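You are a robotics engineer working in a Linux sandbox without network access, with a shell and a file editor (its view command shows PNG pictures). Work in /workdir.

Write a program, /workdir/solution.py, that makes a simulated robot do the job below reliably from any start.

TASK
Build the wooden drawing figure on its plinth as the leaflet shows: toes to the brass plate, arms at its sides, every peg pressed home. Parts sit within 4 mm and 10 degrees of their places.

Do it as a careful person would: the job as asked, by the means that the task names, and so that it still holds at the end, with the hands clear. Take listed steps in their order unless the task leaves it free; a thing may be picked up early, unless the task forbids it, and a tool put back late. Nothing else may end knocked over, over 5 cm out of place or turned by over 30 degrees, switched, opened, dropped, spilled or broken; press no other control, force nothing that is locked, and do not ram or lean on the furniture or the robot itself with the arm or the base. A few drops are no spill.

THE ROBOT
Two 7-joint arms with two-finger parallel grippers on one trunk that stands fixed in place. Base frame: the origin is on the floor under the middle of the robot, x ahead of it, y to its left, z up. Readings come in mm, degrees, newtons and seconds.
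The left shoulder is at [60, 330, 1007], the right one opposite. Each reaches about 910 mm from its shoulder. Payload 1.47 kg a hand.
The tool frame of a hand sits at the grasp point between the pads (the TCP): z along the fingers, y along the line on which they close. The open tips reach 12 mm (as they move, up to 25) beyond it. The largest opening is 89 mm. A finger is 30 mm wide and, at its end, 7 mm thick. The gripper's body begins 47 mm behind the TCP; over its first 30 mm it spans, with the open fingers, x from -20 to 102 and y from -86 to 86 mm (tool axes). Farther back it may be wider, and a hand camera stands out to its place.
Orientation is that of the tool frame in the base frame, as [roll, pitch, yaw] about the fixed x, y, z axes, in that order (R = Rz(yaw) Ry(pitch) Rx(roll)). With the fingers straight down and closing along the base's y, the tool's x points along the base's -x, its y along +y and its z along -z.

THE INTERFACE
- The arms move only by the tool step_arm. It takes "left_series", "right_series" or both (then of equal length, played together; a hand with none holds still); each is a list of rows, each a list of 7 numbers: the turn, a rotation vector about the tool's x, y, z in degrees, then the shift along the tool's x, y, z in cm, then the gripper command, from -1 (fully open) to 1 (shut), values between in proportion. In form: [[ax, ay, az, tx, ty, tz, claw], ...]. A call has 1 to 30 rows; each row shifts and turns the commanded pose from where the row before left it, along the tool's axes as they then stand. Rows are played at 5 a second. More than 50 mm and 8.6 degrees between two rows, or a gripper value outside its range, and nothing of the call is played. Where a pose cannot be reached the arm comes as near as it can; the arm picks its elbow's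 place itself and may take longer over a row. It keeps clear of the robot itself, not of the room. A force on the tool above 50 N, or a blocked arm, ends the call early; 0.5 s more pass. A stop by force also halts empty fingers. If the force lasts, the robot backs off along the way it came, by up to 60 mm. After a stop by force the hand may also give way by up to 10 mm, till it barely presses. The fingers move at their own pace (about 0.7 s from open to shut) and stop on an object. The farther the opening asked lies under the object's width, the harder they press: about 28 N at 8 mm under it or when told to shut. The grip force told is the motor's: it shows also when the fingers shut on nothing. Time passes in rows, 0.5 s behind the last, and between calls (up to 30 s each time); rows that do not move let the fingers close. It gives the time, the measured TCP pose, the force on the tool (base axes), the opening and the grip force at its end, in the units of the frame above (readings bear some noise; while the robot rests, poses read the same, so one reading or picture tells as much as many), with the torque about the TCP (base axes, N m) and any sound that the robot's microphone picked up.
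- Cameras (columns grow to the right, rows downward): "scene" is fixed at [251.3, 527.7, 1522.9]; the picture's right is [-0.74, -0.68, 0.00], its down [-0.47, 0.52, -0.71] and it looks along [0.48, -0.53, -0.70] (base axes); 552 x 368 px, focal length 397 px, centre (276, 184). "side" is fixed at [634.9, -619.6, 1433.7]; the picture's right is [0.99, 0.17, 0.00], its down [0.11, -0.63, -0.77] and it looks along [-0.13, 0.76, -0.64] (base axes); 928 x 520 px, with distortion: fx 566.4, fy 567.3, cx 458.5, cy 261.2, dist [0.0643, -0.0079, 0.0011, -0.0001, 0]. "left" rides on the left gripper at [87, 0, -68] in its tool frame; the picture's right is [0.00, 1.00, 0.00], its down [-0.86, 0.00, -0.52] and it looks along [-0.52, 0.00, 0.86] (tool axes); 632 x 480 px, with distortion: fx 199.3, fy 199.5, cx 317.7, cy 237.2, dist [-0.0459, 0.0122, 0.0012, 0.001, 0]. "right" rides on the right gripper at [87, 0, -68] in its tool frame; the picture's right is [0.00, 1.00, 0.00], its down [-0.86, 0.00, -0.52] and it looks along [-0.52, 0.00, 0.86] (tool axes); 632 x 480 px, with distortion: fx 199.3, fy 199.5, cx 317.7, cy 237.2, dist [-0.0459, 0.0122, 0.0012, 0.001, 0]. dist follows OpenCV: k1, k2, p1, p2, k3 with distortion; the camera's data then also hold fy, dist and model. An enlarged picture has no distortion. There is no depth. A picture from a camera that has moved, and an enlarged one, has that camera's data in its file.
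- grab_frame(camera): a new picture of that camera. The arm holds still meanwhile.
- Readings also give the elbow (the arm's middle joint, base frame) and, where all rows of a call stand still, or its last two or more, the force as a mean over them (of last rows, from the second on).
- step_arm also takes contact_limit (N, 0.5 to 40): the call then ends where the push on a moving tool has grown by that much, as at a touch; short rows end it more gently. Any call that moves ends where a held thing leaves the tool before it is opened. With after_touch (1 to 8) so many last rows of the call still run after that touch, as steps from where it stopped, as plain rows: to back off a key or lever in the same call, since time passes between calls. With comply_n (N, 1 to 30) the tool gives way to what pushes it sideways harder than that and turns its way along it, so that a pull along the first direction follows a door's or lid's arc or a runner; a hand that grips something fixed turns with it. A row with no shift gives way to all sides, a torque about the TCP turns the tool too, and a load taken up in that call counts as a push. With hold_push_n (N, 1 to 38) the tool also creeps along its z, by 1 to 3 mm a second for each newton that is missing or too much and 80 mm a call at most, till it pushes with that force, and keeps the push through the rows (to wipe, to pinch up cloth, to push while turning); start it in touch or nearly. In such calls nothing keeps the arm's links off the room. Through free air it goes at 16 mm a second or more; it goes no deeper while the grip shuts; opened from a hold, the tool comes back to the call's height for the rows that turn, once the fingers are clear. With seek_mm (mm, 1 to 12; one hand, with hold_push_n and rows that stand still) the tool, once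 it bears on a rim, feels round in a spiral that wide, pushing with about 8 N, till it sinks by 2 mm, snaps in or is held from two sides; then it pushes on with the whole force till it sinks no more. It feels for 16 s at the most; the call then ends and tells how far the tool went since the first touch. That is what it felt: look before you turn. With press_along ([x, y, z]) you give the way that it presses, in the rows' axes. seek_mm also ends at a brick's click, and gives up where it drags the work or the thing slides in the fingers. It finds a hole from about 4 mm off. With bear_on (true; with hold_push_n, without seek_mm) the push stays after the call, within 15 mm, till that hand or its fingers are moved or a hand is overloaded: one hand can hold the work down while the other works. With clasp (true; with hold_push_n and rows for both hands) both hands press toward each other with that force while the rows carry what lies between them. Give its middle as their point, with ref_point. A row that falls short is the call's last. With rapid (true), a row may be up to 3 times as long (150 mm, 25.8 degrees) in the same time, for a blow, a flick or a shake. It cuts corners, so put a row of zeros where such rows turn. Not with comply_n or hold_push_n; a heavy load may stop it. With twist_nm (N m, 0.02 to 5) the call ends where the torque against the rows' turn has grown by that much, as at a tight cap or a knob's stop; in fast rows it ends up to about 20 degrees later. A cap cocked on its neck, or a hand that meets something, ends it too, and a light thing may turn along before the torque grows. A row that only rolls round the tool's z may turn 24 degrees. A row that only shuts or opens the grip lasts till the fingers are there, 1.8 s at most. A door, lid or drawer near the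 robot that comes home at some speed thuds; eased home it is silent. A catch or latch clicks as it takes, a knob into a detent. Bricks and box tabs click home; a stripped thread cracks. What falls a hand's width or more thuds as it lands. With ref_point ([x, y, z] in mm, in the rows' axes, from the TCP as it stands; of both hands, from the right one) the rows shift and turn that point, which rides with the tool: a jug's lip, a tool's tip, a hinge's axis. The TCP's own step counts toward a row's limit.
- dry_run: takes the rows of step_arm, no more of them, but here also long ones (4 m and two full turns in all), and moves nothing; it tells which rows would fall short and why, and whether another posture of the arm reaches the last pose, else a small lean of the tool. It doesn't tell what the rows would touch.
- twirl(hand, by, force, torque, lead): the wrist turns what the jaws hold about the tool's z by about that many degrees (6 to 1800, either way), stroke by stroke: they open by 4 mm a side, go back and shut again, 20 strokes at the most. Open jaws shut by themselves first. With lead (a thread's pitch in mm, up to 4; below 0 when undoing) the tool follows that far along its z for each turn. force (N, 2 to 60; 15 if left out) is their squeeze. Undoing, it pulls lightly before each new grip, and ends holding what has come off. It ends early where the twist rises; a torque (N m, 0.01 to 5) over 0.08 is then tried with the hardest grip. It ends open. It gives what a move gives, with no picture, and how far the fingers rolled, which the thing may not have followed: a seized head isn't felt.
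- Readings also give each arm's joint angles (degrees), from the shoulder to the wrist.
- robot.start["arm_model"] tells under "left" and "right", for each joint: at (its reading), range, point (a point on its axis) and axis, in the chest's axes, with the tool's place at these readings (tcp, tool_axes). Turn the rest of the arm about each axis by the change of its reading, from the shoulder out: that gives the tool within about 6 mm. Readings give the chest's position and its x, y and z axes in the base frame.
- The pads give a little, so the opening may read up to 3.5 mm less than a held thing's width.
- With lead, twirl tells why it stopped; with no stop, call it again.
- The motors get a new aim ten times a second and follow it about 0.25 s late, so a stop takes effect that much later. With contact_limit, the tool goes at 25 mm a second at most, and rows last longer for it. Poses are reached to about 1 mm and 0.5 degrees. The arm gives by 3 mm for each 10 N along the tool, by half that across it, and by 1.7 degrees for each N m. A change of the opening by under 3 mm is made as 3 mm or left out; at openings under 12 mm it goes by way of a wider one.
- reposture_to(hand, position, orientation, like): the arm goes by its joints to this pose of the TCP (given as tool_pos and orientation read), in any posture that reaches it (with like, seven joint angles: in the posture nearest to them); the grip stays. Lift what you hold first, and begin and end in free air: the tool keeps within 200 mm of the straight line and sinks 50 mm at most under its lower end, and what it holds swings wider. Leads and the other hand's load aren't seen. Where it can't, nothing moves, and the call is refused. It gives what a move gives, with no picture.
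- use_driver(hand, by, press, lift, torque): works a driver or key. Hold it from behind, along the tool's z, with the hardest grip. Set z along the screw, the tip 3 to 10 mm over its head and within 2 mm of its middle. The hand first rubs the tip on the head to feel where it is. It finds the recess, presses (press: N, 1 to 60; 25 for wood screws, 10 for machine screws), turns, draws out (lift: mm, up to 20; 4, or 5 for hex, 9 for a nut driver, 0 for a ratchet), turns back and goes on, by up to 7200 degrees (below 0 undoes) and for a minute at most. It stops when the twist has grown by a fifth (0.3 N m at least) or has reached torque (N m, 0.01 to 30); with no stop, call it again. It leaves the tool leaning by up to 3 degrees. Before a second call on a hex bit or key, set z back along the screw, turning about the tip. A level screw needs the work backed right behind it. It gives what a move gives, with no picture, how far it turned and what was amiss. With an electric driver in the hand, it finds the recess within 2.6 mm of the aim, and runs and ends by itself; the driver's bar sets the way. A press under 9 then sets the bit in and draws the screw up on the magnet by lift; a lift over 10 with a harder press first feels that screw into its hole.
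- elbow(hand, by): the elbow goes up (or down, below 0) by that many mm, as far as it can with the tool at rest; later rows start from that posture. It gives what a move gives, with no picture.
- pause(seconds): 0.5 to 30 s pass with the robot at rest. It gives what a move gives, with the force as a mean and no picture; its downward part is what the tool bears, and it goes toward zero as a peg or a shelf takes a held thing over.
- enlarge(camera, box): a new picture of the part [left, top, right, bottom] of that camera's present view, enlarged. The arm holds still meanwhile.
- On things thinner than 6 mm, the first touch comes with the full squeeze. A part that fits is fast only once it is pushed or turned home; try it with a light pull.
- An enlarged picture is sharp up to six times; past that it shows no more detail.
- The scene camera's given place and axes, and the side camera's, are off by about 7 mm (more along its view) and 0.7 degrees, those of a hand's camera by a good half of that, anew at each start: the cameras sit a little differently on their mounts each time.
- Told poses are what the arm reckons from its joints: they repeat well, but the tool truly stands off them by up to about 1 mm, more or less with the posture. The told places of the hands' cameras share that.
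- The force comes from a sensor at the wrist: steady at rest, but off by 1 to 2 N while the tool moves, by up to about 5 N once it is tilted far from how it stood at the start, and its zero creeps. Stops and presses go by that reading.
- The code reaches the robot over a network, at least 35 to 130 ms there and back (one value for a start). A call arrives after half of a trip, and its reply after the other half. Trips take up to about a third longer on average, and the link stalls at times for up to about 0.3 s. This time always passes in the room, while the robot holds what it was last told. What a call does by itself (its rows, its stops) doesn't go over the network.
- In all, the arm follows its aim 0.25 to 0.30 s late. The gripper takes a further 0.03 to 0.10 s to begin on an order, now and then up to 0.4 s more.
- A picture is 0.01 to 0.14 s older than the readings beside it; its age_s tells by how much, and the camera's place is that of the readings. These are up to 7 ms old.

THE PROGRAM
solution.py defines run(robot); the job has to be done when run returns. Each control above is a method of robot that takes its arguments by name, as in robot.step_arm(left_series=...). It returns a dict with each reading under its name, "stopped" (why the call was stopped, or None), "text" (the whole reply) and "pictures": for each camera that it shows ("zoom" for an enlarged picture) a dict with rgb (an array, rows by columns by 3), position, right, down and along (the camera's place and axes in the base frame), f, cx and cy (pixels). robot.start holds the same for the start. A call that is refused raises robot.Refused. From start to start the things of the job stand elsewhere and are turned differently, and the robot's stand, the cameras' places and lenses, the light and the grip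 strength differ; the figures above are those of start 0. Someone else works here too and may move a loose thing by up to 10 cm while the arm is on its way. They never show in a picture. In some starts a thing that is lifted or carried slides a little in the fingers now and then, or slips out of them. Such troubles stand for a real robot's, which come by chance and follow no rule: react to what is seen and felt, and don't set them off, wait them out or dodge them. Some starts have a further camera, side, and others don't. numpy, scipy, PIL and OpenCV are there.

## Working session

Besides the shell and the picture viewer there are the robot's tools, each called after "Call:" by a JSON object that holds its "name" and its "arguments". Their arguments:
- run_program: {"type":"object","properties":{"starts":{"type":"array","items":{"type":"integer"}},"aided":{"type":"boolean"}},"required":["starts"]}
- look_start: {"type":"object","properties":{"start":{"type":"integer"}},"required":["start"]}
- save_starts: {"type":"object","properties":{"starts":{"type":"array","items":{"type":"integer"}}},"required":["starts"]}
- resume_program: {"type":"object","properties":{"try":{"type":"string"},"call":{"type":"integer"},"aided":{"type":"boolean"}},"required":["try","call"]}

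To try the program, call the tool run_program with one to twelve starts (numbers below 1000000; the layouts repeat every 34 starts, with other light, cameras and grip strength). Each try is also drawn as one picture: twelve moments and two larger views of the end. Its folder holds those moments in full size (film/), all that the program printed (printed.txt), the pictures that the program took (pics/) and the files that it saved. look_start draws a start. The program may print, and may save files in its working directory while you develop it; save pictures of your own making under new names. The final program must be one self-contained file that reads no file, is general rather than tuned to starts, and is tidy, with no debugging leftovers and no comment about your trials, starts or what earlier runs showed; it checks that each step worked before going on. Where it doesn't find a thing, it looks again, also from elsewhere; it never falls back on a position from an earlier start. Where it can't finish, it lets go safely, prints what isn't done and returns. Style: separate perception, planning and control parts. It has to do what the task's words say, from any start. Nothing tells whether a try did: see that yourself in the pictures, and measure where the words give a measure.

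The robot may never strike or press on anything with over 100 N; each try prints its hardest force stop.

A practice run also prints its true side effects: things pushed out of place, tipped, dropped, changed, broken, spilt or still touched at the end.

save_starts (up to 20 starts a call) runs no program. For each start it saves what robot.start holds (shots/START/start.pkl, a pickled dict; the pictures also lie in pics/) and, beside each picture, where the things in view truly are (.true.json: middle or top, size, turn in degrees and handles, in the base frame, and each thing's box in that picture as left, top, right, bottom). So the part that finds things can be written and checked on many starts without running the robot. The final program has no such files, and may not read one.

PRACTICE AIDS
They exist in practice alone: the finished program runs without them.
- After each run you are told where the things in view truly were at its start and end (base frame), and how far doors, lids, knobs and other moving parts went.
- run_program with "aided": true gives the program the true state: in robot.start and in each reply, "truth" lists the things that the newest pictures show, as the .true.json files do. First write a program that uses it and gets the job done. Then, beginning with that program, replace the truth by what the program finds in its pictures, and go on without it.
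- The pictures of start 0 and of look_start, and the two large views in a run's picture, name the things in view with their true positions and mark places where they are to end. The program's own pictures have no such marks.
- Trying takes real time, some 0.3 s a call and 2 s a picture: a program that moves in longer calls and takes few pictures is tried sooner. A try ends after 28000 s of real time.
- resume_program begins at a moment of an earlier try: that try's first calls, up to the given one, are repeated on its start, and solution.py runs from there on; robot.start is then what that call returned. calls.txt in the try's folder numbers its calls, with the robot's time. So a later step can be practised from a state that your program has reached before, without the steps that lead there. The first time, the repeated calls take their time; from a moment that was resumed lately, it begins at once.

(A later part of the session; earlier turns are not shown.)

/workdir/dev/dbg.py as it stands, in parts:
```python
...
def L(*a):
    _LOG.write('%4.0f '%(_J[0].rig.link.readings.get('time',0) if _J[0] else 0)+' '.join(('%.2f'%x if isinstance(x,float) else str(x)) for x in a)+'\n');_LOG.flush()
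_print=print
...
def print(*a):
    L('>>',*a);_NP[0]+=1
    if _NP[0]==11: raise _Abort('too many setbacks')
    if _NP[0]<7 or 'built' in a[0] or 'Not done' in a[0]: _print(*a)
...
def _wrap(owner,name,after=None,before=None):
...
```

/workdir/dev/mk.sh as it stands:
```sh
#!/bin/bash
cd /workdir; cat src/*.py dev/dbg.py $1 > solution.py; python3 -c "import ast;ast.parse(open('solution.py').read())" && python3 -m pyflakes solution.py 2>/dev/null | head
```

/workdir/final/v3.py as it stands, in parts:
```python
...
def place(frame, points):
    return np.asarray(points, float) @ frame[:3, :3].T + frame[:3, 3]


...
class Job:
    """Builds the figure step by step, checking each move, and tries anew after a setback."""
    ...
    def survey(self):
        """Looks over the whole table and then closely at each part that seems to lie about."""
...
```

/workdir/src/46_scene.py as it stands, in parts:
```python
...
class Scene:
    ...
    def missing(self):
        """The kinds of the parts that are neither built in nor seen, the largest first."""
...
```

View /tmp/o.png

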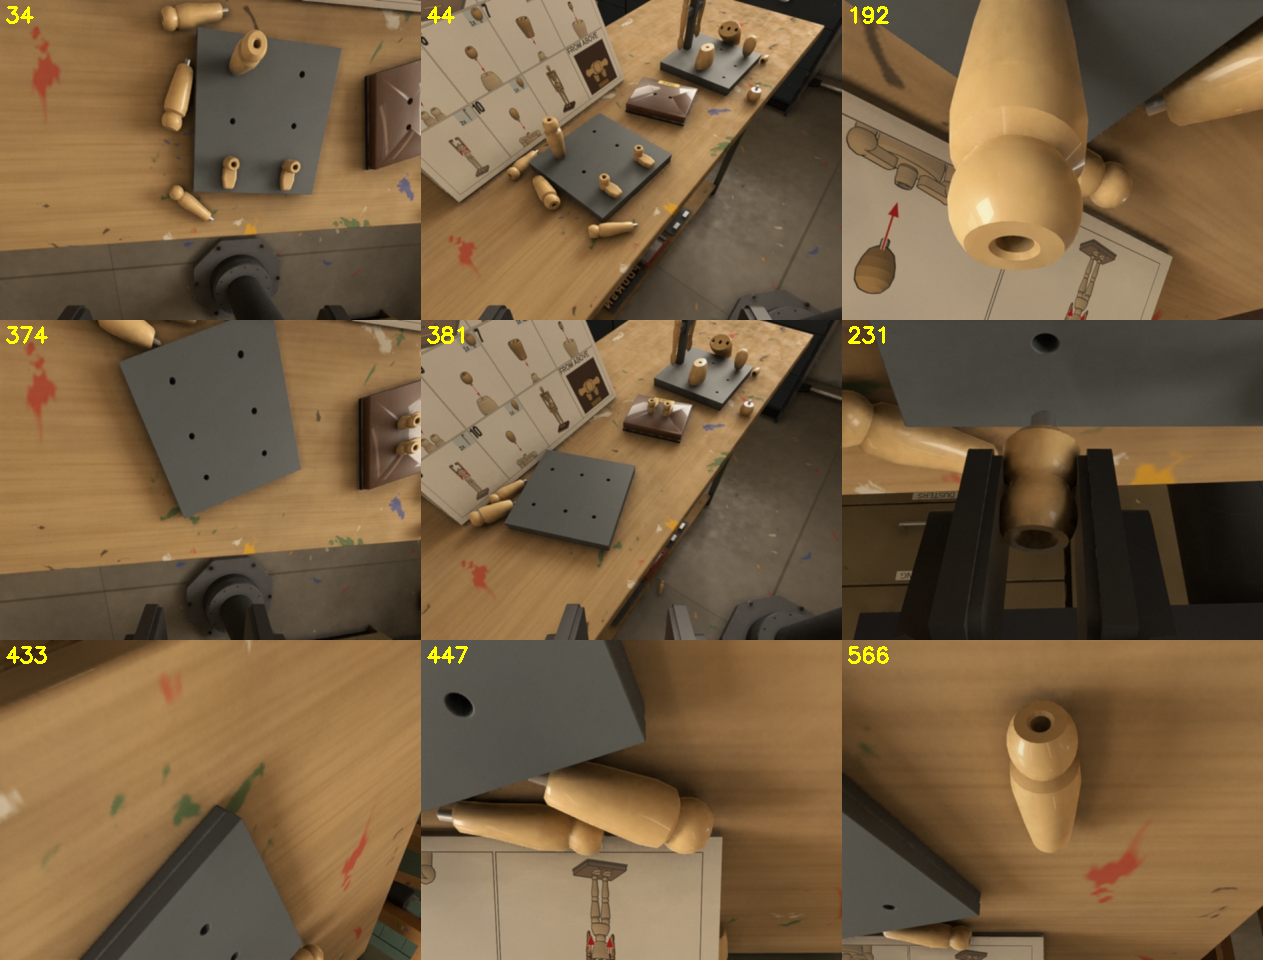

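```bash
cd /workdir; sed -n 280,308p runs/053_start3001/calls.txt | tr '\n' ';'; cat > dev/stub.py <<'E'
def run(robot):
    s = robot.start
    print(s["text"])
    seen = {}
    for cam in ("scene", "side", "left", "right"):
        try:
            r = robot.grab_frame(camera=cam)
        except Exception as e:
            continue
        for t in r.get("truth") or []:
            if any(k in t["name"] for k in ("leg board", "thigh", "shin")):
                seen[(t["name"], tuple(t["centre"]))] = (t["yaw"], t["tilt"])
    print(seen)
E
cp dev/stub.py solution.py
```

```text
280 394.1 s step_arm;281 394.3 s enlarge;282 394.4 s enlarge;283 400.6 s step_arm;284 401.9 s reposture_to;285 403.0 s reposture_to;286 404.2 s reposture_to;287 405.1 s step_arm;288 405.3 s enlarge;289 406.8 s reposture_to;290 408.0 s reposture_to;291 409.2 s reposture_to;292 410.4 s reposture_to;293 411.5 s reposture_to;294 412.7 s reposture_to;295 414.0 s reposture_to;296 415.4 s reposture_to;297 416.9 s reposture_to;298 418.3 s reposture_to;299 419.8 s reposture_to;300 420.6 s step_arm;301 420.8 s enlarge;302 422.3 s reposture_to;303 423.7 s reposture_to;304 425.0 s reposture_to;305 425.9 s step_arm;306 426.0 s enlarge;307 429.8 s step_arm;308 430.9 s reposture_to;
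```

Call:
{"name": "resume_program", "arguments": {"try": "053_start3001", "call": 283, "aided": true}}

```text
start 3001: the program ran to its end; ended at 401 s after 4 calls; force stops 0; side effects: none; picture: runs/054_start3001/film.png
truly, at the start (base frame, mm): figure plinth middle [674.0, -11.0, 749.0], turned 16.0 degrees; wooden pelvis middle [665.0, -160.0, 770.0], turned -90.0 degrees; wooden arm middle [731.0, -170.0, 840.0], turned 90.0 degrees; wooden arm middle [731.0, -230.0, 840.0], turned -90.0 degrees; wooden foot middle [605.0, 237.0, 764.0], turned -93.0 degrees; wooden shin middle [764.0, 274.0, 749.0], turned -149.0 degrees; wooden thigh middle [719.0, 230.0, 786.0], turned -93.0 degrees; wooden foot middle [600.0, 157.0, 764.0], turned -93.0 degrees; wooden shin middle [562.0, 284.0, 749.0], turned 158.0 degrees; wooden thigh middle [691.0, 296.0, 752.0], turned 52.0 degrees; waist ball middle [532.0, -139.0, 754.0], turned 30.0 degrees; wooden chest piece middle [669.0, -298.0, 765.0], turned 176.0 degrees; wooden neck middle [570.0, -291.0, 747.0], turned 82.0 degrees; wooden head middle [607.0, -255.0, 771.0], turned -90.0 degrees; leg board middle [662.0, 194.0, 748.0], turned -93.0 degrees
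truly, at the end (base frame, mm): figure plinth middle [674.0, -11.0, 749.0], turned 16.0 degrees; wooden pelvis middle [665.0, -160.0, 770.0], turned -90.0 degrees; wooden arm middle [731.0, -170.0, 840.0], turned 90.0 degrees; wooden arm middle [731.0, -230.0, 840.0], turned -90.0 degrees; wooden foot middle [692.0, -17.0, 765.0], turned 15.0 degrees; wooden shin middle [764.0, 274.0, 749.0], turned -149.0 degrees; wooden thigh middle [719.0, 230.0, 786.0], turned -93.0 degrees; wooden foot middle [661.0, -25.0, 765.0], turned 16.0 degrees; wooden shin middle [562.0, 284.0, 749.0], turned 158.0 degrees; wooden thigh middle [691.0, 296.0, 752.0], turned 52.0 degrees; waist ball middle [532.0, -139.0, 754.0], turned 30.0 degrees; wooden chest piece middle [669.0, -298.0, 765.0], turned 176.0 degrees; wooden neck middle [570.0, -291.0, 747.0], turned 82.0 degrees; wooden head middle [607.0, -255.0, 771.0], turned -90.0 degrees; trunk board middle [665.0, -200.0, 821.0], turned -90.0 degrees; leg board middle [661.0, 194.0, 748.0], turned -93.0 degrees
time: 400.6
left_tool_pos: [658.4, -16.0, 829.5]
left_orientation: [-179.2, 0.3, 16.9]
left_ft_force: [-0.3, 0.0, 0.4]
left_mean force: [-0.27, -0.01, 0.44]
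left_moment: [0.01, -0.03, 0.0]
left_opening: 35.7
left_gripper_force: 0.0
left_joint angles: [28.7, 55.6, 2.7, 55.6, -2.7, 69.6, 48.1]
left_elbow: [296.9, 197.1, 1129.1]
right_tool_pos: [525.6, 17.0, 833.2]
right_orientation: [110.5, 25.4, 71.4]
right_ft_force: [-0.4, -1.4, 0.8]
right_mean force: [-0.44, -1.41, 0.72]
right_moment: [0.06, 0.08, 0.19]
right_opening: 39.6
right_gripper_force: 0.0
right_joint angles: [64.7, 38.1, -8.0, 107.6, -79.3, 68.8, 26.0]
right_elbow: [161.0, -132.8, 1206.1]
left joints allow a turn about the tool's z of: [240.0, -130.0]
chest position: [-0.1, -0.1, 1006.9]
chest axes: [[1.0, 0.0, 0.0], [0.0, 1.0, 0.0], [0.0, 0.0, 1.0]]
{('wooden shin', (764.0, 274.0, 749.0)): (-149.0, 85), ('wooden thigh', (719.0, 230.0, 786.0)): (-93.0, 0), ('wooden shin', (562.0, 284.0, 749.0)): (158.0, 85), ('wooden thigh', (691.0, 296.0, 752.0)): (52.0, 85), ('leg board', (661.0, 194.0, 748.0)): (-93.0, 0)}
```

Call:
{"name": "resume_program", "arguments": {"try": "053_start3001", "call": 285, "aided": true}}

```text
start 3001: the program ran to its end; ended at 404 s after 4 calls; force stops 0; side effects: none; picture: runs/055_start3001/film.png
truly, at the start (base frame, mm): figure plinth middle [674.0, -11.0, 749.0], turned 16.0 degrees; wooden pelvis middle [665.0, -160.0, 770.0], turned -90.0 degrees; wooden arm middle [731.0, -170.0, 840.0], turned 90.0 degrees; wooden arm middle [731.0, -230.0, 840.0], turned -90.0 degrees; wooden foot middle [605.0, 237.0, 764.0], turned -93.0 degrees; wooden shin middle [764.0, 274.0, 749.0], turned -149.0 degrees; wooden thigh middle [719.0, 230.0, 786.0], turned -93.0 degrees; wooden foot middle [600.0, 157.0, 764.0], turned -93.0 degrees; wooden shin middle [562.0, 284.0, 749.0], turned 158.0 degrees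; wooden thigh middle [691.0, 296.0, 752.0], turned 52.0 degrees; waist ball middle [532.0, -139.0, 754.0], turned 30.0 degrees; wooden chest piece middle [669.0, -298.0, 765.0], turned 176.0 degrees; wooden neck middle [570.0, -291.0, 747.0], turned 82.0 degrees; wooden head middle [607.0, -255.0, 771.0], turned -90.0 degrees; leg board middle [662.0, 194.0, 748.0], turned -93.0 degrees
truly, at the end (base frame, mm): figure plinth middle [674.0, -11.0, 749.0], turned 16.0 degrees; wooden pelvis middle [665.0, -160.0, 770.0], turned -90.0 degrees; wooden arm middle [731.0, -170.0, 840.0], turned 90.0 degrees; wooden arm middle [731.0, -230.0, 840.0], turned -90.0 degrees; wooden foot middle [692.0, -17.0, 765.0], turned 15.0 degrees; wooden shin middle [764.0, 274.0, 749.0], turned -149.0 degrees; wooden thigh middle [719.0, 230.0, 786.0], turned -93.0 degrees; wooden foot middle [661.0, -25.0, 765.0], turned 16.0 degrees; wooden shin middle [562.0, 284.0, 749.0], turned 158.0 degrees; wooden thigh middle [691.0, 296.0, 752.0], turned 52.0 degrees; waist ball middle [532.0, -139.0, 754.0], turned 30.0 degrees; wooden chest piece middle [669.0, -298.0, 765.0], turned 176.0 degrees; wooden neck middle [570.0, -291.0, 747.0], turned 82.0 degrees; wooden head middle [607.0, -255.0, 771.0], turned -90.0 degrees; leg board middle [661.0, 194.0, 748.0], turned -93.0 degrees; figure leaflet middle [882.0, 180.0, 873.0], turned -90.0 degrees
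time: 403.0
left_tool_pos: [733.9, 185.8, 821.9]
left_orientation: [173.6, 27.3, 71.0]
left_ft_force: [0.3, 0.1, 1.0]
left_moment: [0.07, 0.05, -0.03]
left_opening: 35.7
left_gripper_force: 0.0
left_joint angles: [0.6, 55.0, 5.5, 61.9, 25.8, 66.3, 65.1]
left_elbow: [330.0, 322.0, 1132.0]
right_tool_pos: [525.6, 17.5, 833.1]
right_orientation: [110.5, 25.4, 71.4]
right_ft_force: [0.1, -1.1, 0.7]
right_moment: [0.04, 0.09, 0.14]
right_opening: 39.6
right_gripper_force: 0.1
right_joint angles: [64.7, 38.1, -8.0, 107.6, -79.4, 68.8, 26.0]
right_elbow: [160.8, -133.0, 1205.1]
chest position: [-0.1, -0.1, 1006.9]
chest axes: [[1.0, 0.0002, 0.0], [-0.0002, 1.0, 0.0], [0.0, 0.0, 1.0]]
{('wooden shin', (764.0, 274.0, 749.0)): (-149.0, 85), ('wooden thigh', (719.0, 230.0, 786.0)): (-93.0, 0), ('wooden shin', (562.0, 284.0, 749.0)): (158.0, 85), ('wooden thigh', (691.0, 296.0, 752.0)): (52.0, 85), ('leg board', (661.0, 194.0, 748.0)): (-93.0, 0)}
```

```bash
cd /workdir; cat src/*.py > solution.py
```

```text
(no output)
```

```bash
cd /workdir; sed -n 100,299p src/46_scene.py
```

```text
def align(view, landmarks, others):
    """Fits a view to things whose places are known."""
    Adjustment([], [view], others, loose_views=[view], landmarks=landmarks).run((5, 4, 3, 2.5, 2, 1.5))


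def overlap(a, b):
    """How deeply two things reach into each other; negative for a gap."""
    if np.linalg.norm(a.middle - b.middle) > a.shape.radius + b.shape.radius + 20:
        return -np.inf
    points = place(inverse(b.pose) @ a.pose, np.vstack([a.shape.skin[::3], a.shape.middle]))
    return max(hull.depth(points).max() for hull in b.shape.hulls)


class Scene:
    """All that is known to be on the table."""

    def __init__(self, plinth, boards, leaflet):
        self.plinth, self.boards, self.leaflet = plinth, boards, leaflet
        self.figure = {"plinth": plinth}  # the places of the figure that are filled
        self.loose = []
        self.held = []  # the kinds of the parts that are in the hands

    def things(self, without=()):
        everything = [*self.figure.values(), *self.boards, *self.loose, self.leaflet]
        return [thing for thing in everything if thing is not None and thing not in without]

    def front(self):
        """The x from which on there is surely table: where the boards begin."""
        return float(np.mean([board.middle[0] for board in self.boards])) - 85

    def target(self, step):
        """Where the part of a step belongs: upright, facing as the plinth does, over the holes of its bearers."""
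        bearers = [self.figure[name] for name in step.bearers]
        frames = [bearer.pose if bearer is self.plinth else bearer.pose @ inverse(bearer.seat) for bearer in bearers]
        return pose((self.plinth.pose @ step.seat)[:3, :3], np.mean([place(frame, step.seat[:3, 3]) for frame in frames], 0))

    def expected(self, step):
        """The part of a step as it should stand."""
        return Thing(step.shape, self.target(step), self.plinth, step.seat)

    def askew(self, step, part):
        """The angle by which a part in the place of a step has to be turned about its peg."""
        angles = [heading(self.target(step) @ inverse(frame)) for frame in likenesses(step.shape, part.pose, part.pose)]
        return min(angles, key=abs) if step.shape.swings else 0.0

    def missing(self):
        """The kinds of the parts that are neither built in nor seen, the largest first."""
        shapes = [step.shape for step in STEPS]
        for shape in [thing.shape for thing in self.things()] + self.held:
            if shape in shapes:
                shapes.remove(shape)
        return sorted(shapes, key=lambda shape: -shape.radius)


class Survey:
    """Reads a scene from pictures of the whole table."""

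    ROUGH = (14, 10, 8, 6, 4, 3, 2, 2, 1.5)
    GREY, BROWN, PAPER = (-0.25, -0.49, -0.1), (-0.5, -0.02, -0.18), (0.2, -0.33, -0.09)  # tones, against the table's
    LIKELY, FOUND, SURE = 0.33, 0.42, 0.66  # agreements

    def __init__(self, views):
        self.views, self.ground = views, Ground(views)
        self.tones = self.ground.tones(TABLE + BOARD_TOP)

    @staticmethod
    def _like(tones, tone):
        return np.float32(np.exp(-0.5 * np.sum(((tones - tone) / (0.25, 0.15, 0.07)) ** 2, axis=-1)))

    def _best(self, shape, frames, others=(), reaches=ROUGH):
        """The best fitting of several guesses, with its agreement."""
        things = [Thing(shape, frame) for frame in frames]
        for thing in things:
            settle([thing], self.views, others, reaches)
        return max(((agreement(thing, self.views, others, 1.0), thing) for thing in things), key=lambda pair: pair[0])

    def _polished(self, shape, frame, others=()):
        """The best fit around a pose, which may have caught a wrong one of several parallel edges."""
        return self._best(shape, [frame @ pose(None, nudge) for nudge in NUDGES], others, (3, 2.5, 2, 1.5, 1, 1))

    def fixtures(self, fingers):
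        """The plinth, the boards and the leaflet. With views of the fingers, the cameras' mounts are refined too."""
        grey, brown = self._like(self.tones, self.GREY), self._like(self.tones, self.BROWN)
        slabs = [Thing(LEG_BOARD, frame) for frame in self.ground.rectangles(grey, 85, 85, range(0, 90, 3), 2)]
        settle(slabs, self.views, reaches=self.ROUGH, fingers=fingers)
        quarters = [[slab.pose @ seat(0, 0, 0, angle) for angle in range(0, 360, 90)] for slab in slabs]
        racks = np.array([[self._rack_agreement(frame) for frame in frames] for frames in quarters])
        which, quarter = np.unravel_index(np.argmax(racks), racks.shape)
        scores, boards = zip(self._polished(LEG_BOARD, max(quarters[1 - which], key=self._filling)),
                             self._polished(TRUNK_BOARD, quarters[which][quarter]))
        guesses = map(self._toward_plate, self.ground.rectangles(brown, 60, 50, range(0, 180, 4), 2))
        _, plinth = self._best(PLINTH, guesses, boards)
        score, plinth = self._polished(PLINTH, plinth.pose, boards)
        if min(*scores, score) < 0.35 or racks.max() < 0.25:
            return None
        return Scene(plinth, boards, self._best(LEAFLET, [self._paper_frame()], boards)[1])

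    def _paper_frame(self):
        """The pose of the leaflet in which paper shows just within the borders of its face, and none just beyond them."""
        foot, top = LEAFLET.pieces[0].rings[:, 0]
        sides = [(foot + share * (top - foot)) * (sign, 1, 1) for share in np.linspace(0.05, 0.6, 6) for sign in (1, -1)]
        borders = np.array(sides + [foot * (share, 1, 1) for share in np.linspace(-0.9, 0.9, 12)])
        inward = 8 * np.array([-np.sign(point[0]) * X for point in sides] + [unit(top - foot)] * 12)
        probes = np.concatenate([borders + inward, borders - inward * (1, 1, 0)])
        places = np.moveaxis(np.mgrid[700:980:6, -400:401:8, TABLE:TABLE + 1], 0, -1).reshape(-1, 3)
        papers = [cv2.GaussianBlur(self._like(view.colours - tone, self.PAPER), (0, 0), 2)
                  for view, tone in zip(self.views, self.ground.table_tones)]
        options = []
        for angle in range(-111, -68, 3):
            points, scores = places[:, None] + probes @ turn(Z, angle).T, 0
            for view, paper in zip(self.views, papers):
                within, beyond = np.split(sample(paper, view.project(points)), 2, axis=1)
                scores += ((within - beyond) * view.shows(points[:, len(borders):])).sum(1)
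            options.append((scores.max(), seat(*places[np.argmax(scores)], angle)))
        return max(options, key=lambda option: option[0])[1]

    def _rack_agreement(self, frame):
        """How well the rack of a trunk board shows near a pose."""
        rack, arms = Thing(ARM_RACK, frame), [Thing(shape, frame @ where) for shape, _, where in PACKING if shape is ARM]
        Adjustment([rack], self.views, arms, [Tie(rack, frame, (3, 3, 0.3, 0.1, 0.1, 1.5))]).run((4, 3, 2, 1.5), 80)
        return agreement(rack, self.views, arms, 0.8)

    def _filling(self, frame):
        """How well the holes of a leg board and the parts that should stand in them show."""
        parts = [Thing(shape, frame @ where) for shape, base, where in PACKING if base is LEG_BOARD]
        return (agreement(Thing(LEG_BOARD, frame), self.views, [], 1.2)
                + 0.1 * sum(agreement(part, self.views, [], 1.5) for part in parts))

    def _toward_plate(self, frame):
        """Of the plinth's two ways round, that with the light brass plate at its front."""
        def brassiness(candidate):
            plate = place(candidate, [(x, y, 0) for x in range(-18, 19, 3) for y in (-45, -42, -39)])
            tones = sample(self.tones, (plate[None, :, 1::-1] - Ground.CORNER[::-1]) / Ground.CELL)[0]
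            return np.mean(tones @ [1, 0.5, 1])

        return max((frame, frame @ pose(turn(Z, 180))), key=brassiness)

    def seated(self, shape, base, where, known):
        """The part in a seat, if the pictures show it there."""
        views = best_views(place(base.pose @ where, shape.middle), self.views, [], 6)
        for swing in (0, -25, 25, -50, 50) if shape.swings else (0,):
            part = Thing(shape, base.pose @ where @ seat(0, 0, 0, swing), base, where @ seat(0, 0, 0, swing))
            settle([part], views, known, (3, 2, 1.5, 1.5, 1, 1))
            distance, angle = apart(part.pose, base.pose @ part.seat)
            score = agreement(part, views, known, 0.8)
            if score > self.FOUND and distance < 6 and lean(part.pose) < 6:
                part.seat = inverse(base.pose) @ seat(*place(base.pose, where[:3, 3]), heading(part.pose))
                return part
        return None

    def known_parts(self, scene, before, pressed):
        """Enters the parts that stand in the figure or on the boards, and those that still lie where they did before.

        Gives the parts that lay about before and do not show there now."""
        for step in STEPS:
            if step.name in pressed:
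                scene.figure[step.name] = Thing(step.shape, scene.plinth.pose @ step.seat, scene.plinth, step.seat)
            elif before is not None and pressed.issuperset(step.bearers):
                part = self.seated(step.shape, scene.plinth, step.seat, scene.things())
                scene.figure.update({step.name: part} if part else {})
        lying = [part for part in before.loose if part.base is None] if before else []
        scene.loose += [part for part in lying
                        if recheck(Thing(part.shape, part.pose), self.views, scene.things()) > self.FOUND]
        for shape, base_shape, where in PACKING:
            if shape in scene.missing():
                board = next(board for board in scene.boards if board.shape is base_shape)
                scene.loose += filter(None, [self.seated(shape, board, where, scene.things())])
        return [part for part in lying if part not in scene.loose]

    def cues(self, known):
        return self.ground.lightness(known), self.ground.edginess(known)

    def places(self, shape, cues, known, depth):
        """Where a shape may lie: so many patches that are light, and half as many that are rich in edges."""
        light, edgy = ([blob for blob in self.ground.blobs(layers, factor * shape.girth, border) if not covered(blob, known)]
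                       for layers, factor, border in zip(cues, (1, 1.7), (10, 40)))
        return light[:depth] + [blob for blob in edgy[:depth // 2]
                                if all(np.linalg.norm((blob - taken)[:2]) > 8 for taken in light[:depth])]

    def strays(self, scene, depth):
        """Guesses at the parts that lie about, the best first."""
        known, wanted, guesses = scene.things(), scene.missing(), []
        cues = self.cues(known)
        for shape in dict.fromkeys(wanted):
            for blob in self.places(shape, cues, known, depth):
                score, part = match_near(shape, blob, self.views, known) if shape in wanted else (0, None)
                if score > self.LIKELY and all(overlap(part, thing) < 4 for thing in known):
                    guesses.append((score, part))
                    if score > self.SURE:
                        known.append(part)
                        wanted.remove(shape)
        distinct = []
        for _, part in sorted(guesses, key=lambda guess: -guess[0]):
            if all(overlap(part, taken) < 4 for taken in distinct):
                distinct.append(part)
        return distinct


def covered(point, things):
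    return any(hull.depth(place(inverse(thing.pose), point)) > 0 for thing in things for hull in thing.shape.hulls)
```

```bash
cd /workdir; cat dev/dbg.py; cat dev/lg.sh dev/sb.sh; ls dev/x*.py; cat dev/x8.py
```

```text
# ---------------- debugging (not part of the final program)
import pickle,time,traceback,os
np.set_printoptions(precision=1,suppress=True,linewidth=200)
_LOG=open('log.txt','w');_T0=time.time();_J=[None];_N=[0];_VIEWS=[];_LASTV=[None]
def L(*a):
    _LOG.write('%4.0f '%(_J[0].rig.link.readings.get('time',0) if _J[0] else 0)+' '.join(('%.2f'%x if isinstance(x,float) else str(x)) for x in a)+'\n');_LOG.flush()
_print=print
_NP=[0]
class _Abort(Exception): pass
def print(*a):
    L('>>',*a);_NP[0]+=1
    if _NP[0]==11: raise _Abort('too many setbacks')
    if _NP[0]<7 or 'built' in a[0] or 'Not done' in a[0]: _print(*a)
def _overlay(v,things,others,tag):
    im=v.rgb.copy()
    for t in things:
        try: tr=Trace(t,v,list(things)+list(others),250)
        except Exception: continue
        if len(tr)==0: continue
        for p,q in zip(v.project(place(t.pose,tr.points)),tr.matches(.6)): cv2.circle(im,(int(p[0]*16),int(p[1]*16)),14,(0,255,0) if q>.5 else (255,0,80),-1,cv2.LINE_AA,4)
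    cv2.putText(im,'%d %s'%(v.n,tag),(5,25),0,.8,(0,255,255),2);os.makedirs('ov',exist_ok=True);cv2.imwrite('ov/%03d.jpg'%v.n,im[...,::-1])
_vi=View.__init__
def _vinit(s,picture,mount,grippers):
    _vi(s,picture,mount,grippers);s.rgb=picture['rgb'];s.n=_N[0];_N[0]+=1;_LASTV[0]=s
    d=dict(picture);d['rgb']=cv2.imencode('.jpg',d['rgb'],[1,97])[1];J=_J[0]
    d.update(n=s.n,cam=[k for k,m in J.rig.mounts.items() if m is mount][0],tools={k:h.tool for k,h in J.hands.items()},openings={k:h.opening for k,h in J.hands.items()},truth=J.rig.link.readings.get('truth'));_VIEWS.append(d)
View.__init__=_vinit
def _dump(sc): return None if sc is None else dict(things=[(t.shape.name,t.pose.copy(),t.base is not None) for t in sc.things()],figure=list(sc.figure))
_EV=[]
def _wrap(owner,name,after=None,before=None):
    f=getattr(owner,name) if not isinstance(owner,dict) else owner[name]
    def g(*a,**k):
        pre=before(*a,**k) if before else None;t=time.process_time();r=f(*a,**k)
        if after:
            try: after(r,pre,time.process_time()-t,*a,**k)
            except Exception: L('dbg',traceback.format_exc())
        return r
    if isinstance(owner,dict): owner[name]=g
    else: setattr(owner,name,g)
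G=globals()
def _d(a,b):
    return (b[:3,3]-a[:3,3]).round(1),np.degrees(to_rotvec(b[:3,:3]@a[:3,:3].T)).round(1)
_wrap(G,'recheck',lambda r,p,t,part,views,o:(L('recheck',part.shape.name,r,*_d(p,part.pose),'v',views[0].n),len(views)<3 and _overlay(views[0],[part],o,'recheck %.2f'%r)),lambda part,*a:part.pose.copy())
def _a_held(r,p,t,part,tool,views,o,lm=()):
    r=r or 0.;L('held',part.shape.name,r,*_d(inverse(tool)@p,inverse(tool)@part.pose),'v',[v.n for v in views],'cpu %.0f'%t);_EV.append(('held',part.shape.name,p,part.pose.copy(),tool,[v.n for v in views],_dump(_J[0].scene)))
    for v in views: _overlay(v,[part],o,'held %.2f'%r)
_wrap(G,'fit_held',_a_held,lambda part,*a:part.pose.copy())
def _a_fig(r,p,t,sc,views,carried=()):
    top=list(sc.figure.values())[-2:];o=sc.things()+list(carried)
    L('figure',_d(p,top[-1].pose)[0],*['%.2f'%agreement(x,views,o,.6) for x in top+list(carried)],'dev',_d(sc.plinth.pose@top[-1].seat if top[-1].seat is not None else p,top[-1].pose)[0],'v',[v.n for v in views],'eyes',[(round(float(np.degrees(np.arctan2(d[1],d[0])))),round(90-float(angle_between(d,Z)))) for d in [v.eye-place(top[-1].pose,top[-1].shape.height*Z) for v in views]])
    for v in views: _overlay(v,list(sc.figure.values())+list(carried),sc.things(list(sc.figure.values())),'figure')
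_wrap(G,'fit_figure',_a_fig,lambda sc,*a:list(sc.figure.values())[-1].pose.copy())
def _a_pick(r,p,t,P,parts,f):
    part,s,mv=r
    if part is None: return L('plan NONE')
    L('PLAN',part.shape.name,'lean %.0f'%lean(part.pose),part.middle.round(),s.side,'MOVE' if mv else 'direct' if (s.side,s.grip) in P.placings else 'HANDOVER','cost',float(s.cost+s.grip.cost),'w',float(s.grip.width),'open',float(s.opening),'tilt %.0f'%angle_between(s.tool[:3,2],-Z),'cpu %.0f'%t)
_wrap(Planner,'pick',_a_pick,lambda P,*a:_EV.append(('plan',P.shape.name,_dump(P.scene))))
_wrap(Planner,'placing',lambda r,p,t,P,side,g:g is _J[0].hands[side].hold and L('placing',r and (r.side,round(float(r.cost),1),r.tool[:3,2].round(1))))
def _a_match(r,p,t,shape,centre,views,known,*a,**k):
    if len(views)<4 and r[1] is not None:
        L('  match',shape.name,r[0],centre.round(),r[1].middle.round(),'lean %.0f'%lean(r[1].pose),[v.n for v in views])
        if r[0]>getattr(views[0],'best',0):
            views[0].best=r[0]
            for v in views: _overlay(v,[r[1]],known,'%s %.2f'%(shape.name,r[0]))
_wrap(G,'match_near',_a_match)
_wrap(Job,'survey',lambda r,p,t,J:(L('surveyed cpu %.0f missing'%t,[s.name for s in J.scene.missing()],'plinth',J.scene.plinth.pose[:2,3],'%.1f'%heading(J.scene.plinth.pose),'leaflet',J.scene.leaflet.pose[:2,3].round(),'%.0f'%heading(J.scene.leaflet.pose)),_EV.append(('survey',p,_N[0],_dump(J.scene)))),lambda J:_N[0])
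_wrap(Hand,'creep',lambda r,p,t,h,T,*a:L('creep',h.side,(h.tool-T)[:3,3],'F',h.force-p,'STOP' if r else ''),lambda h,*a:h.force)
_wrap(Hand,'grip',lambda r,p,t,h,o:o==0 and L('shut',h.side,h.opening))
_wrap(Job,'hand_over',lambda r,p,t,*a:L('handed',r.side),lambda J,g,m:L('HANDOVER',m.frame[:3,3].round(),'w',float(m.grip.width),'gap',float(Handover.gaps(g.hold,Handover.extents(m.grip,-1)[None])[0])))
_wrap(Job,'lay_down',None,lambda J,h,*a:L('LAY',*a))
def _a_check(r,p,t,J,step):
    part=J.scene.figure[step.name];L('check',step.name,'dz %.1f yaw %.1f'%(r,J.scene.askew(step,part)),'v',_N[0]-1,'%.2f'%agreement(part,[_LASTV[0]],J.scene.things(),.6),'cam',_LASTV[0].correction[:3,3]);_overlay(_LASTV[0],list(J.scene.figure.values()),J.scene.things(),'check')
_wrap(Job,'check',_a_check)
def _a_seat(r,p,t,part,views,o,lm):
    L('seated',part.shape.name,r,*_d(p,part.pose),'v',[v.n for v in views])
    for v in views: _overlay(v,[part]+lm,o,'seated %.2f'%r)
_wrap(G,'fit_seated',_a_seat,lambda part,*a:part.pose.copy())
_SEAT=[None]
_wrap(Job,'_hover',lambda r,*a:_SEAT.__setitem__(0,r[:3,3]))
def _state(J,step):
    name='state_%04d.pkl'%J.rig.link.readings['time'];pickle.dump(dict(scene=_dump(J.scene),pressed=J.pressed,mounts={k:m.correction for k,m in J.rig.mounts.items()},lenses=J.rig.lenses),open(name,'wb'));L('STATE',name,'%.1f'%J.rig.link.readings['time'],step.name)
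_wrap(Job,'advance',lambda r,p,t,J,step:step.name in J.pressed and L('DONE',step.name),_state)
_hp=Hand.press
def _press(h,at,unloaded,limit,deepest):
    g=h.glide;tr=[];z0=h.tool[:3,3]
    def gl(*a,**k):
        n=h.link.snaps;r=g(*a,**k);f=h.force-unloaded;tr.append('%.1f:%.0f%s%s'%(h.tool[2,3]-deepest,f[2],'(%.0f,%.0f)'%(f[0],f[1]) if np.hypot(*f[:2])>1.5 and limit<15 else '','*'*(h.link.snaps-n)));tr_l.append(np.hypot(*f[:2]));return r
    tr_l=[];h.glide=gl
    try: r=_hp(h,at,unloaded,limit,deepest)
    finally: del h.glide
    L('press','%.0f'%r,*tr,'lat %.1f'%max(tr_l),'off',(h.tool[:3,3]-(_SEAT[0] if limit<30 else z0))[:2]);return r
Hand.press=_press
_lc=Link.call;_REP=[]
def _call(s,name,**k):
    H=_J[0].hands;rec=name=='reposture_to' and [s.readings['time'],k['hand'],H[k['hand']].joints,np.array(k['like']),H[other(k['hand'])].joints,H[k['hand']].shape is not None,None]
    if rec: _REP.append(rec)
    try: r=_lc(s,name,**k)
    except Exception as e:
        H=_J[0].hands;L('   REFUSED',name,e,k.get('hand'),np.array(k.get('like',0)),H['left'].joints,H['right'].joints,'gap %.0f'%gaps(LINKAGES['left'].balls(H['left'].joints),Linkage.RADII,LINKAGES['right'].balls(H['right'].joints),Linkage.RADII).min());raise
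    if rec:
        rec[-1]=q=H[k['hand']].joints;K=LINKAGES[k['hand']]
        if np.linalg.norm(K.balls(q)-K.balls(rec[3]),axis=1).max()>30: L('   POSTURE OFF',k['hand'],q-rec[3],'from',rec[2],'like',rec[3],'gap %.0f'%gaps(K.balls(np.linspace(rec[2],rec[3],9)),Linkage.RADII,LINKAGES[other(k['hand'])].balls(rec[4]),Linkage.RADII).min())
    x=[l for l in r['text'].splitlines() if l.startswith('heard')]
    if x or (r.get('stopped') and 'contact_limit' not in k): L('   !',name,*x,r.get('stopped') or '')
    return r
Link.call=_call
def run(robot):
    S=G.get('RESUME') and pickle.load(open('/workdir/runs/'+RESUME,'rb'))
    if S: robot.start['pictures']=S['lenses']
    J=_J[0]=Job(robot)
    if S:
        BY={s.name:s for s in [x.shape for x in STEPS]+[*BASES,LEAFLET]};sd=S['scene'];T=[Thing(BY[n],p.copy()) for n,p,_ in sd['things']];k=len(sd['figure']);sc=Scene(T[0],T[k:k+2],T[-1])
        for name,t in zip(sd['figure'][1:],T[1:k]): t.base=T[0];t.seat=[s for s in STEPS if s.name==name][0].seat;sc.figure[name]=t
        sc.loose=T[k+2:-1]
        for t,(_,_,seated) in zip(sc.loose,sd['things'][k+2:-1]):
            if seated: t.base=min(sc.boards,key=lambda b:np.linalg.norm(b.middle-t.middle));t.seat=inverse(t.base.pose)@t.pose
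        J.scene,J.pressed,J.lost,J.surveys=sc,set(S['pressed']),False,1
        for s in SIDES: J.rig.mounts[s].correction=S['mounts'][s]
    try: J.run()
    except _Abort: _print('ABORT')
    except Exception: L(traceback.format_exc());_print(traceback.format_exc()[-700:])
    finally:
        pickle.dump(dict(views=_VIEWS,events=_EV,rep=_REP,mounts={k:m.correction for k,m in J.rig.mounts.items()}),open('dump.pkl','wb'));L('real %.0f cpu %.0f'%(time.time()-_T0,time.process_time()))
#!/bin/bash
cut -c1-${2:-150} /workdir/runs/$1*/log.txt | grep -v " held \|placing\|creep.*\] $\|recheck\|shut\|snap $\|pressed home\|STATE\| figure \|  match\|posture off\| press .*\* \| check .* dz -\?0" | uniq -f1
#!/bin/bash
# setbacks of a batch with a few lines before each
for d in /workdir/runs/$1_start*; do grep -q ">> [a-z]" $d/log.txt && { echo "== $(basename $d)"; grep -v STATE $d/log.txt | grep -B${2:-3} ">> [a-z]" | cut -c1-${3:-140} | head -${4:-16}; }; done
dev/x1.py
dev/x2.py
dev/x3.py
dev/x4.py
dev/x5.py
dev/x6.py
dev/x7.py
dev/x8.py

def run(robot):
    J=_J[0]=Job(robot);rig=J.rig;R=np.random.default_rng(int(abs(robot.start['left_tool_pos'][0])*10));t0=time.time()
    n=0
    while time.time()-t0<420:
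        side=SIDES[R.integers(2)];n+=1
        p=np.array([R.uniform(540,700),R.uniform(-120,120),R.uniform(950,1060)])
        T=pose(turn(Z,R.uniform(0,360))@turn(Y,R.uniform(0,70))@DOWN@turn(Z,R.uniform(0,360)),p)
        sp=rig.space(side,alone=True)
        if sp.effort(T)>5 or sp.rise_needed(T): continue
        try:
            rig.come_over(side,T)
            tip=place(T,25*Z);eyes=[rig.hands[side].eye]
            for k in range(2):
                if rig.observe(other(side),tip+8*np.array([X,-X,Y,-Y,-Z]),[],(12,25,40),eyes): eyes.append(rig.hands[other(side)].eye)
        except Setback as e: print(str(e))
    pickle.dump(dict(rep=_REP),open('dump.pkl','wb'));_print('calls',len(_REP),'time',rig.link.readings['time'],'cpu',time.process_time())
```

```bash
cd /workdir; cat > dev/x9.py <<'E'

_wrap(Survey,'seated',lambda r,p,t,S,shape,base,where,known:L('  seat',shape.name,place(base.pose,where[:3,3]).round(),'%.2f'%_AG[0],'FOUND' if r else ''))
_AG=[0]
_wrap(G,'agreement',lambda r,*a,**k:_AG.__setitem__(0,r))
def run(robot):
    J=_J[0]=Job(robot)
    try: J.survey()
    except Exception: _print(traceback.format_exc()[-500:])
    pickle.dump(dict(views=_VIEWS,events=_EV,rep=_REP,mounts={k:m.correction for k,m in J.rig.mounts.items()}),open('dump.pkl','wb'))
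    _print('missing',[s.name for s in J.scene.missing()])
E
dev/mk.sh dev/x9.py; sed -n 1,34p src/46_scene.py; sed -n 61,77p src/46_scene.py; grep -n "def best_views" -A16 src/*.py; grep -n "def agreement" -A16 src/*.py
```

```text
NUDGES = 4 * np.array([0 * X, X, -X, Y, -Y])  # shifts from which a fit is begun anew


def tie_of(thing):
    """What is known of a thing's pose from the way in which it stands."""
    if thing.shape in BASES or thing.shape is LEAFLET:
        return Tie(thing, seat(*thing.pose[:2, 3], TABLE, heading(thing.pose)), (30, 30, 0.2, 0.05, 0.05, 20))
    if thing.base is None:
        return Tie(thing, thing.pose.copy(), (3, 3, 3, 6, 6, 6))
    play = 0.4 + 0.003 * thing.seat[2, 3] if thing.shape.pegs else 3
    swing = 10 if thing.shape.swings or thing.shape.symmetry and thing.base.shape is not PLINTH else 0.5
    return Tie(thing, thing.seat, (play, play, 0.6, 1.2, 1.2, swing), thing.base)


def settle(things, views, others=(), reaches=(3, 2, 1.5, 1, 0.8, 0.8), **freedoms):
    return Adjustment(things, views, others, [tie_of(thing) for thing in things], **freedoms).run(reaches)


def recheck(part, views, others):
    """Refits a loose part close to where it was seen before, and gives its agreement."""
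    tilt, covers, trials = 3 if part.base is None else 1, [thing for thing in others if thing is not part], []
    for shift in NUDGES:
        trial = Thing(part.shape, shifted(part.pose, shift))
        tie = Tie(trial, trial.pose, (2.5, 2.5, 0.6, tilt, tilt, 6), axes=part.pose[:3, :3].T)
        Adjustment([trial], views, covers, [tie]).run((4, 3, 2, 1.5, 1, 0.8))
        trials.append((agreement(trial, views, covers, 0.6), trial.pose))
        if trials[0][0] > 0.65:
            break
    score, part.pose = max(trials, key=lambda trial: trial[0] + 0.05 * (trial is trials[0]))
    return score


    if part.shape is ARM and len(views) > 1:
        found = [best] + [fit(rolled(best[1], angle), 2, (4, 3, 2, 1.5, 1, 0.8)) for angle in (-10, 10, -20, 20)]
        best = max(found, key=lambda trial: trial[0] + 0.02 * (trial is found[0]))
    _, part.pose, corrections = best
    for view, correction in zip(views, corrections):
        view.correction = correction
    return min((trace.matches(0.8).mean() for trace in traces([part], views, others) if len(trace) > 20), default=None)


def fit_figure(scene, views, carried=()):
    """Refits the figure, and parts that are carried over it, to close views. The first view sets the frame."""
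    plinth, parts = scene.plinth, list(scene.figure.values())[1:]
    ties = [Tie(plinth, plinth.pose.copy(), (1.5, 1.5, 0.4, 0.05, 0.05, 1))] + [tie_of(part) for part in parts]
    ties += [Tie(part, part.pose.copy(), (1, 1, 1, 1.5, 1.5, 1.5)) for part in carried]
    Adjustment([plinth, *parts, *carried], views, scene.things(), ties, views[1:]).run((4, 3, 2.5, 2, 1.5, 1.2, 1, 0.8, 0.8))


src/44_search.py:201:def best_views(point, views, known, count):
src/44_search.py-202-    """The views that show a place largest, with nothing known in the way."""
src/44_search.py-203-    probes = point + 8 * np.array([X, -X, Y, -Y, Z])
src/44_search.py-204-    shares = [(view.shows(probes, 10) & ~hidden(probes, view.eye, known + view.grippers, 0)).mean() for view in views]
src/44_search.py-205-    ranked = sorted(zip(shares, views), key=lambda pair: -pair[0] * pair[1].scale(point))
src/44_search.py-206-    return [view for share, view in ranked if share > 0.5][:count]
src/44_search.py-207-
src/44_search.py-208-
src/44_search.py-209-def toppled(thing):
src/44_search.py-210-    """The pose nearby in which a thing lies lowest on a level top."""
src/44_search.py-211-    tilts = np.radians(np.moveaxis(np.mgrid[-9:10, -9:10, :1], 0, -1).reshape(-1, 3))
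src/44_search.py-212-    rotations = Rotation.from_rotvec(tilts).as_matrix() @ thing.pose[:3, :3]
src/44_search.py-213-    heights = -(rotations[:, 2] @ (thing.shape.corners - thing.shape.middle).T).min(1)
src/44_search.py-214-    rotation = rotations[np.argmin(heights + 1.5 * np.linalg.norm(tilts, axis=1))]
src/44_search.py-215-    return pose(rotation, thing.middle - rotation @ thing.shape.middle)
src/44_search.py-216-
src/44_search.py-217-
src/42_fit.py:85:def agreement(thing, views, others, tolerance=0.5):
src/42_fit.py-86-    """The share of a thing's edges that the pictures bear out; things that hardly show get little."""
src/42_fit.py-87-    found = [trace.matches(tolerance) for trace in traces([thing], views, others)]
src/42_fit.py-88-    return float(sum(matches.sum() for matches in found) / (sum(map(len, found)) + 8))
src/42_fit.py-89-
src/42_fit.py-90-
src/42_fit.py-91-@dataclass
src/42_fit.py-92-class Tie:
src/42_fit.py-93-    """What is known of a thing's pose beforehand: a pose on a parent (or in the room), and its play along own axes."""
src/42_fit.py-94-    thing: Thing
src/42_fit.py-95-    expected: np.ndarray
src/42_fit.py-96-    play: tuple  # three lengths and three angles
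src/42_fit.py-97-    parent: Thing = None
src/42_fit.py-98-    axes: np.ndarray = field(default_factory=lambda: np.eye(3))  # those of the play, in the expected frame
src/42_fit.py-99-
src/42_fit.py-100-    def equations(self):
src/42_fit.py-101-        expected = self.expected if self.parent is None else self.parent.pose @ self.expected
```

Call:
{"name": "run_program", "arguments": {"starts": [3001], "aided": true}}

```text
start 3001: the program ran to its end; ended at 245 s after 176 calls; force stops 0; side effects: none; picture: runs/056_start3001/film.png
truly, at the start (base frame, mm): figure plinth middle [674.0, -11.0, 749.0], turned 16.0 degrees; wooden pelvis middle [665.0, -160.0, 770.0], turned -90.0 degrees; wooden arm middle [731.0, -170.0, 840.0], turned 90.0 degrees; wooden arm middle [731.0, -230.0, 840.0], turned -90.0 degrees; wooden foot middle [605.0, 237.0, 764.0], turned -93.0 degrees; wooden shin middle [764.0, 274.0, 749.0], turned -149.0 degrees; wooden thigh middle [719.0, 230.0, 786.0], turned -93.0 degrees; wooden foot middle [600.0, 157.0, 764.0], turned -93.0 degrees; wooden shin middle [562.0, 284.0, 749.0], turned 158.0 degrees; wooden thigh middle [691.0, 296.0, 752.0], turned 52.0 degrees; waist ball middle [532.0, -139.0, 754.0], turned 30.0 degrees; wooden chest piece middle [669.0, -298.0, 765.0], turned 176.0 degrees; wooden neck middle [570.0, -291.0, 747.0], turned 82.0 degrees; wooden head middle [607.0, -255.0, 771.0], turned -90.0 degrees; leg board middle [662.0, 194.0, 748.0], turned -93.0 degrees
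truly, at the end (base frame, mm): figure plinth middle [674.0, -11.0, 749.0], turned 16.0 degrees; wooden pelvis middle [665.0, -160.0, 770.0], turned -90.0 degrees; wooden arm middle [731.0, -170.0, 840.0], turned 90.0 degrees; wooden arm middle [731.0, -230.0, 840.0], turned -90.0 degrees; wooden foot middle [605.0, 237.0, 764.0], turned -93.0 degrees; wooden shin middle [764.0, 274.0, 749.0], turned -149.0 degrees; wooden thigh middle [719.0, 230.0, 786.0], turned -93.0 degrees; wooden foot middle [600.0, 157.0, 764.0], turned -93.0 degrees; wooden shin middle [562.0, 284.0, 749.0], turned 158.0 degrees; wooden thigh middle [691.0, 296.0, 752.0], turned 52.0 degrees; waist ball middle [532.0, -139.0, 754.0], turned 30.0 degrees; wooden chest piece middle [669.0, -298.0, 765.0], turned 176.0 degrees; wooden neck middle [570.0, -291.0, 747.0], turned 82.0 degrees; wooden head middle [607.0, -255.0, 771.0], turned -90.0 degrees; trunk board middle [665.0, -200.0, 821.0], turned -90.0 degrees
missing []
```

```bash
cd /workdir; cat src/*.py > solution.py; cut -c1-170 runs/056_start3001/log.txt | head -70
```

```text
  92   seat foot [613. 153. 758.] 0.58 FOUND
  92   seat foot [617. 233. 757.] 0.57 FOUND
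  92   seat shin [666. 230. 757.] 0.06 
  92   seat shin [716. 147. 758.] 0.07 
  92   seat thigh [721. 227. 757.] 0.51 FOUND
  92   seat thigh [661. 150. 758.] 0.05 
  92   seat waist ball [ 609. -148.  758.] 0.04 
  92   seat neck [ 609. -203.  758.] 0.09 
  92   seat head [ 609. -258.  758.] 0.78 FOUND
  92   seat pelvis [ 667. -163.  758.] 0.72 FOUND
  92   seat chest [ 667. -248.  758.] 0.10 
  92   seat arm [ 734. -221.  904.] 0.69 FOUND
  92   seat arm [ 733. -185.  904.] 0.75 FOUND
 131   match shin 0.46 [691. 296. 751.] [695. 297. 751.] lean 80 [10, 11]
 131   match neck 0.34 [691. 296. 751.] [701. 292. 748.] lean 86 [10, 11]
 131   match chest 0.46 [691. 296. 751.] [690. 292. 764.] lean 73 [10, 11]
 131   match waist ball 0.36 [691. 296. 751.] [700. 288. 754.] lean 89 [10, 11]
 131   match thigh 0.93 [691. 296. 751.] [692. 296. 752.] lean 85 [10, 11]
 159   match chest 0.92 [ 670. -299.  766.] [ 670. -299.  766.] lean 46 [12, 13]
 159   match shin 0.26 [ 670. -299.  766.] [ 673. -282.  771.] lean 100 [12, 13]
 184   match neck 0.45 [562. 283. 748.] [553. 271. 747.] lean 93 [14, 15]
 184   match waist ball 0.32 [562. 283. 748.] [571. 284. 755.] lean 108 [14, 15]
 184   match shin 0.87 [562. 283. 748.] [563. 283. 749.] lean 85 [14, 15]
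 205   match neck 0.33 [765. 274. 749.] [762. 268. 747.] lean 91 [16, 17]
 205   match waist ball 0.37 [765. 274. 749.] [768. 282. 752.] lean 67 [16, 17]
 205   match shin 0.90 [765. 274. 749.] [765. 274. 749.] lean 85 [16, 17]
 231   match neck 0.41 [ 533. -139.  754.] [ 532. -143.  749.] lean 54 [18, 19]
 231   match waist ball 0.86 [ 533. -139.  754.] [ 534. -139.  754.] lean 180 [18, 19]
 244   match neck 0.83 [ 571. -293.  748.] [ 571. -292.  748.] lean 97 [20, 21]
 244 surveyed cpu 24 missing [] plinth [675.5 -11.1] 16.0 leaflet [888. 178.] -90
```

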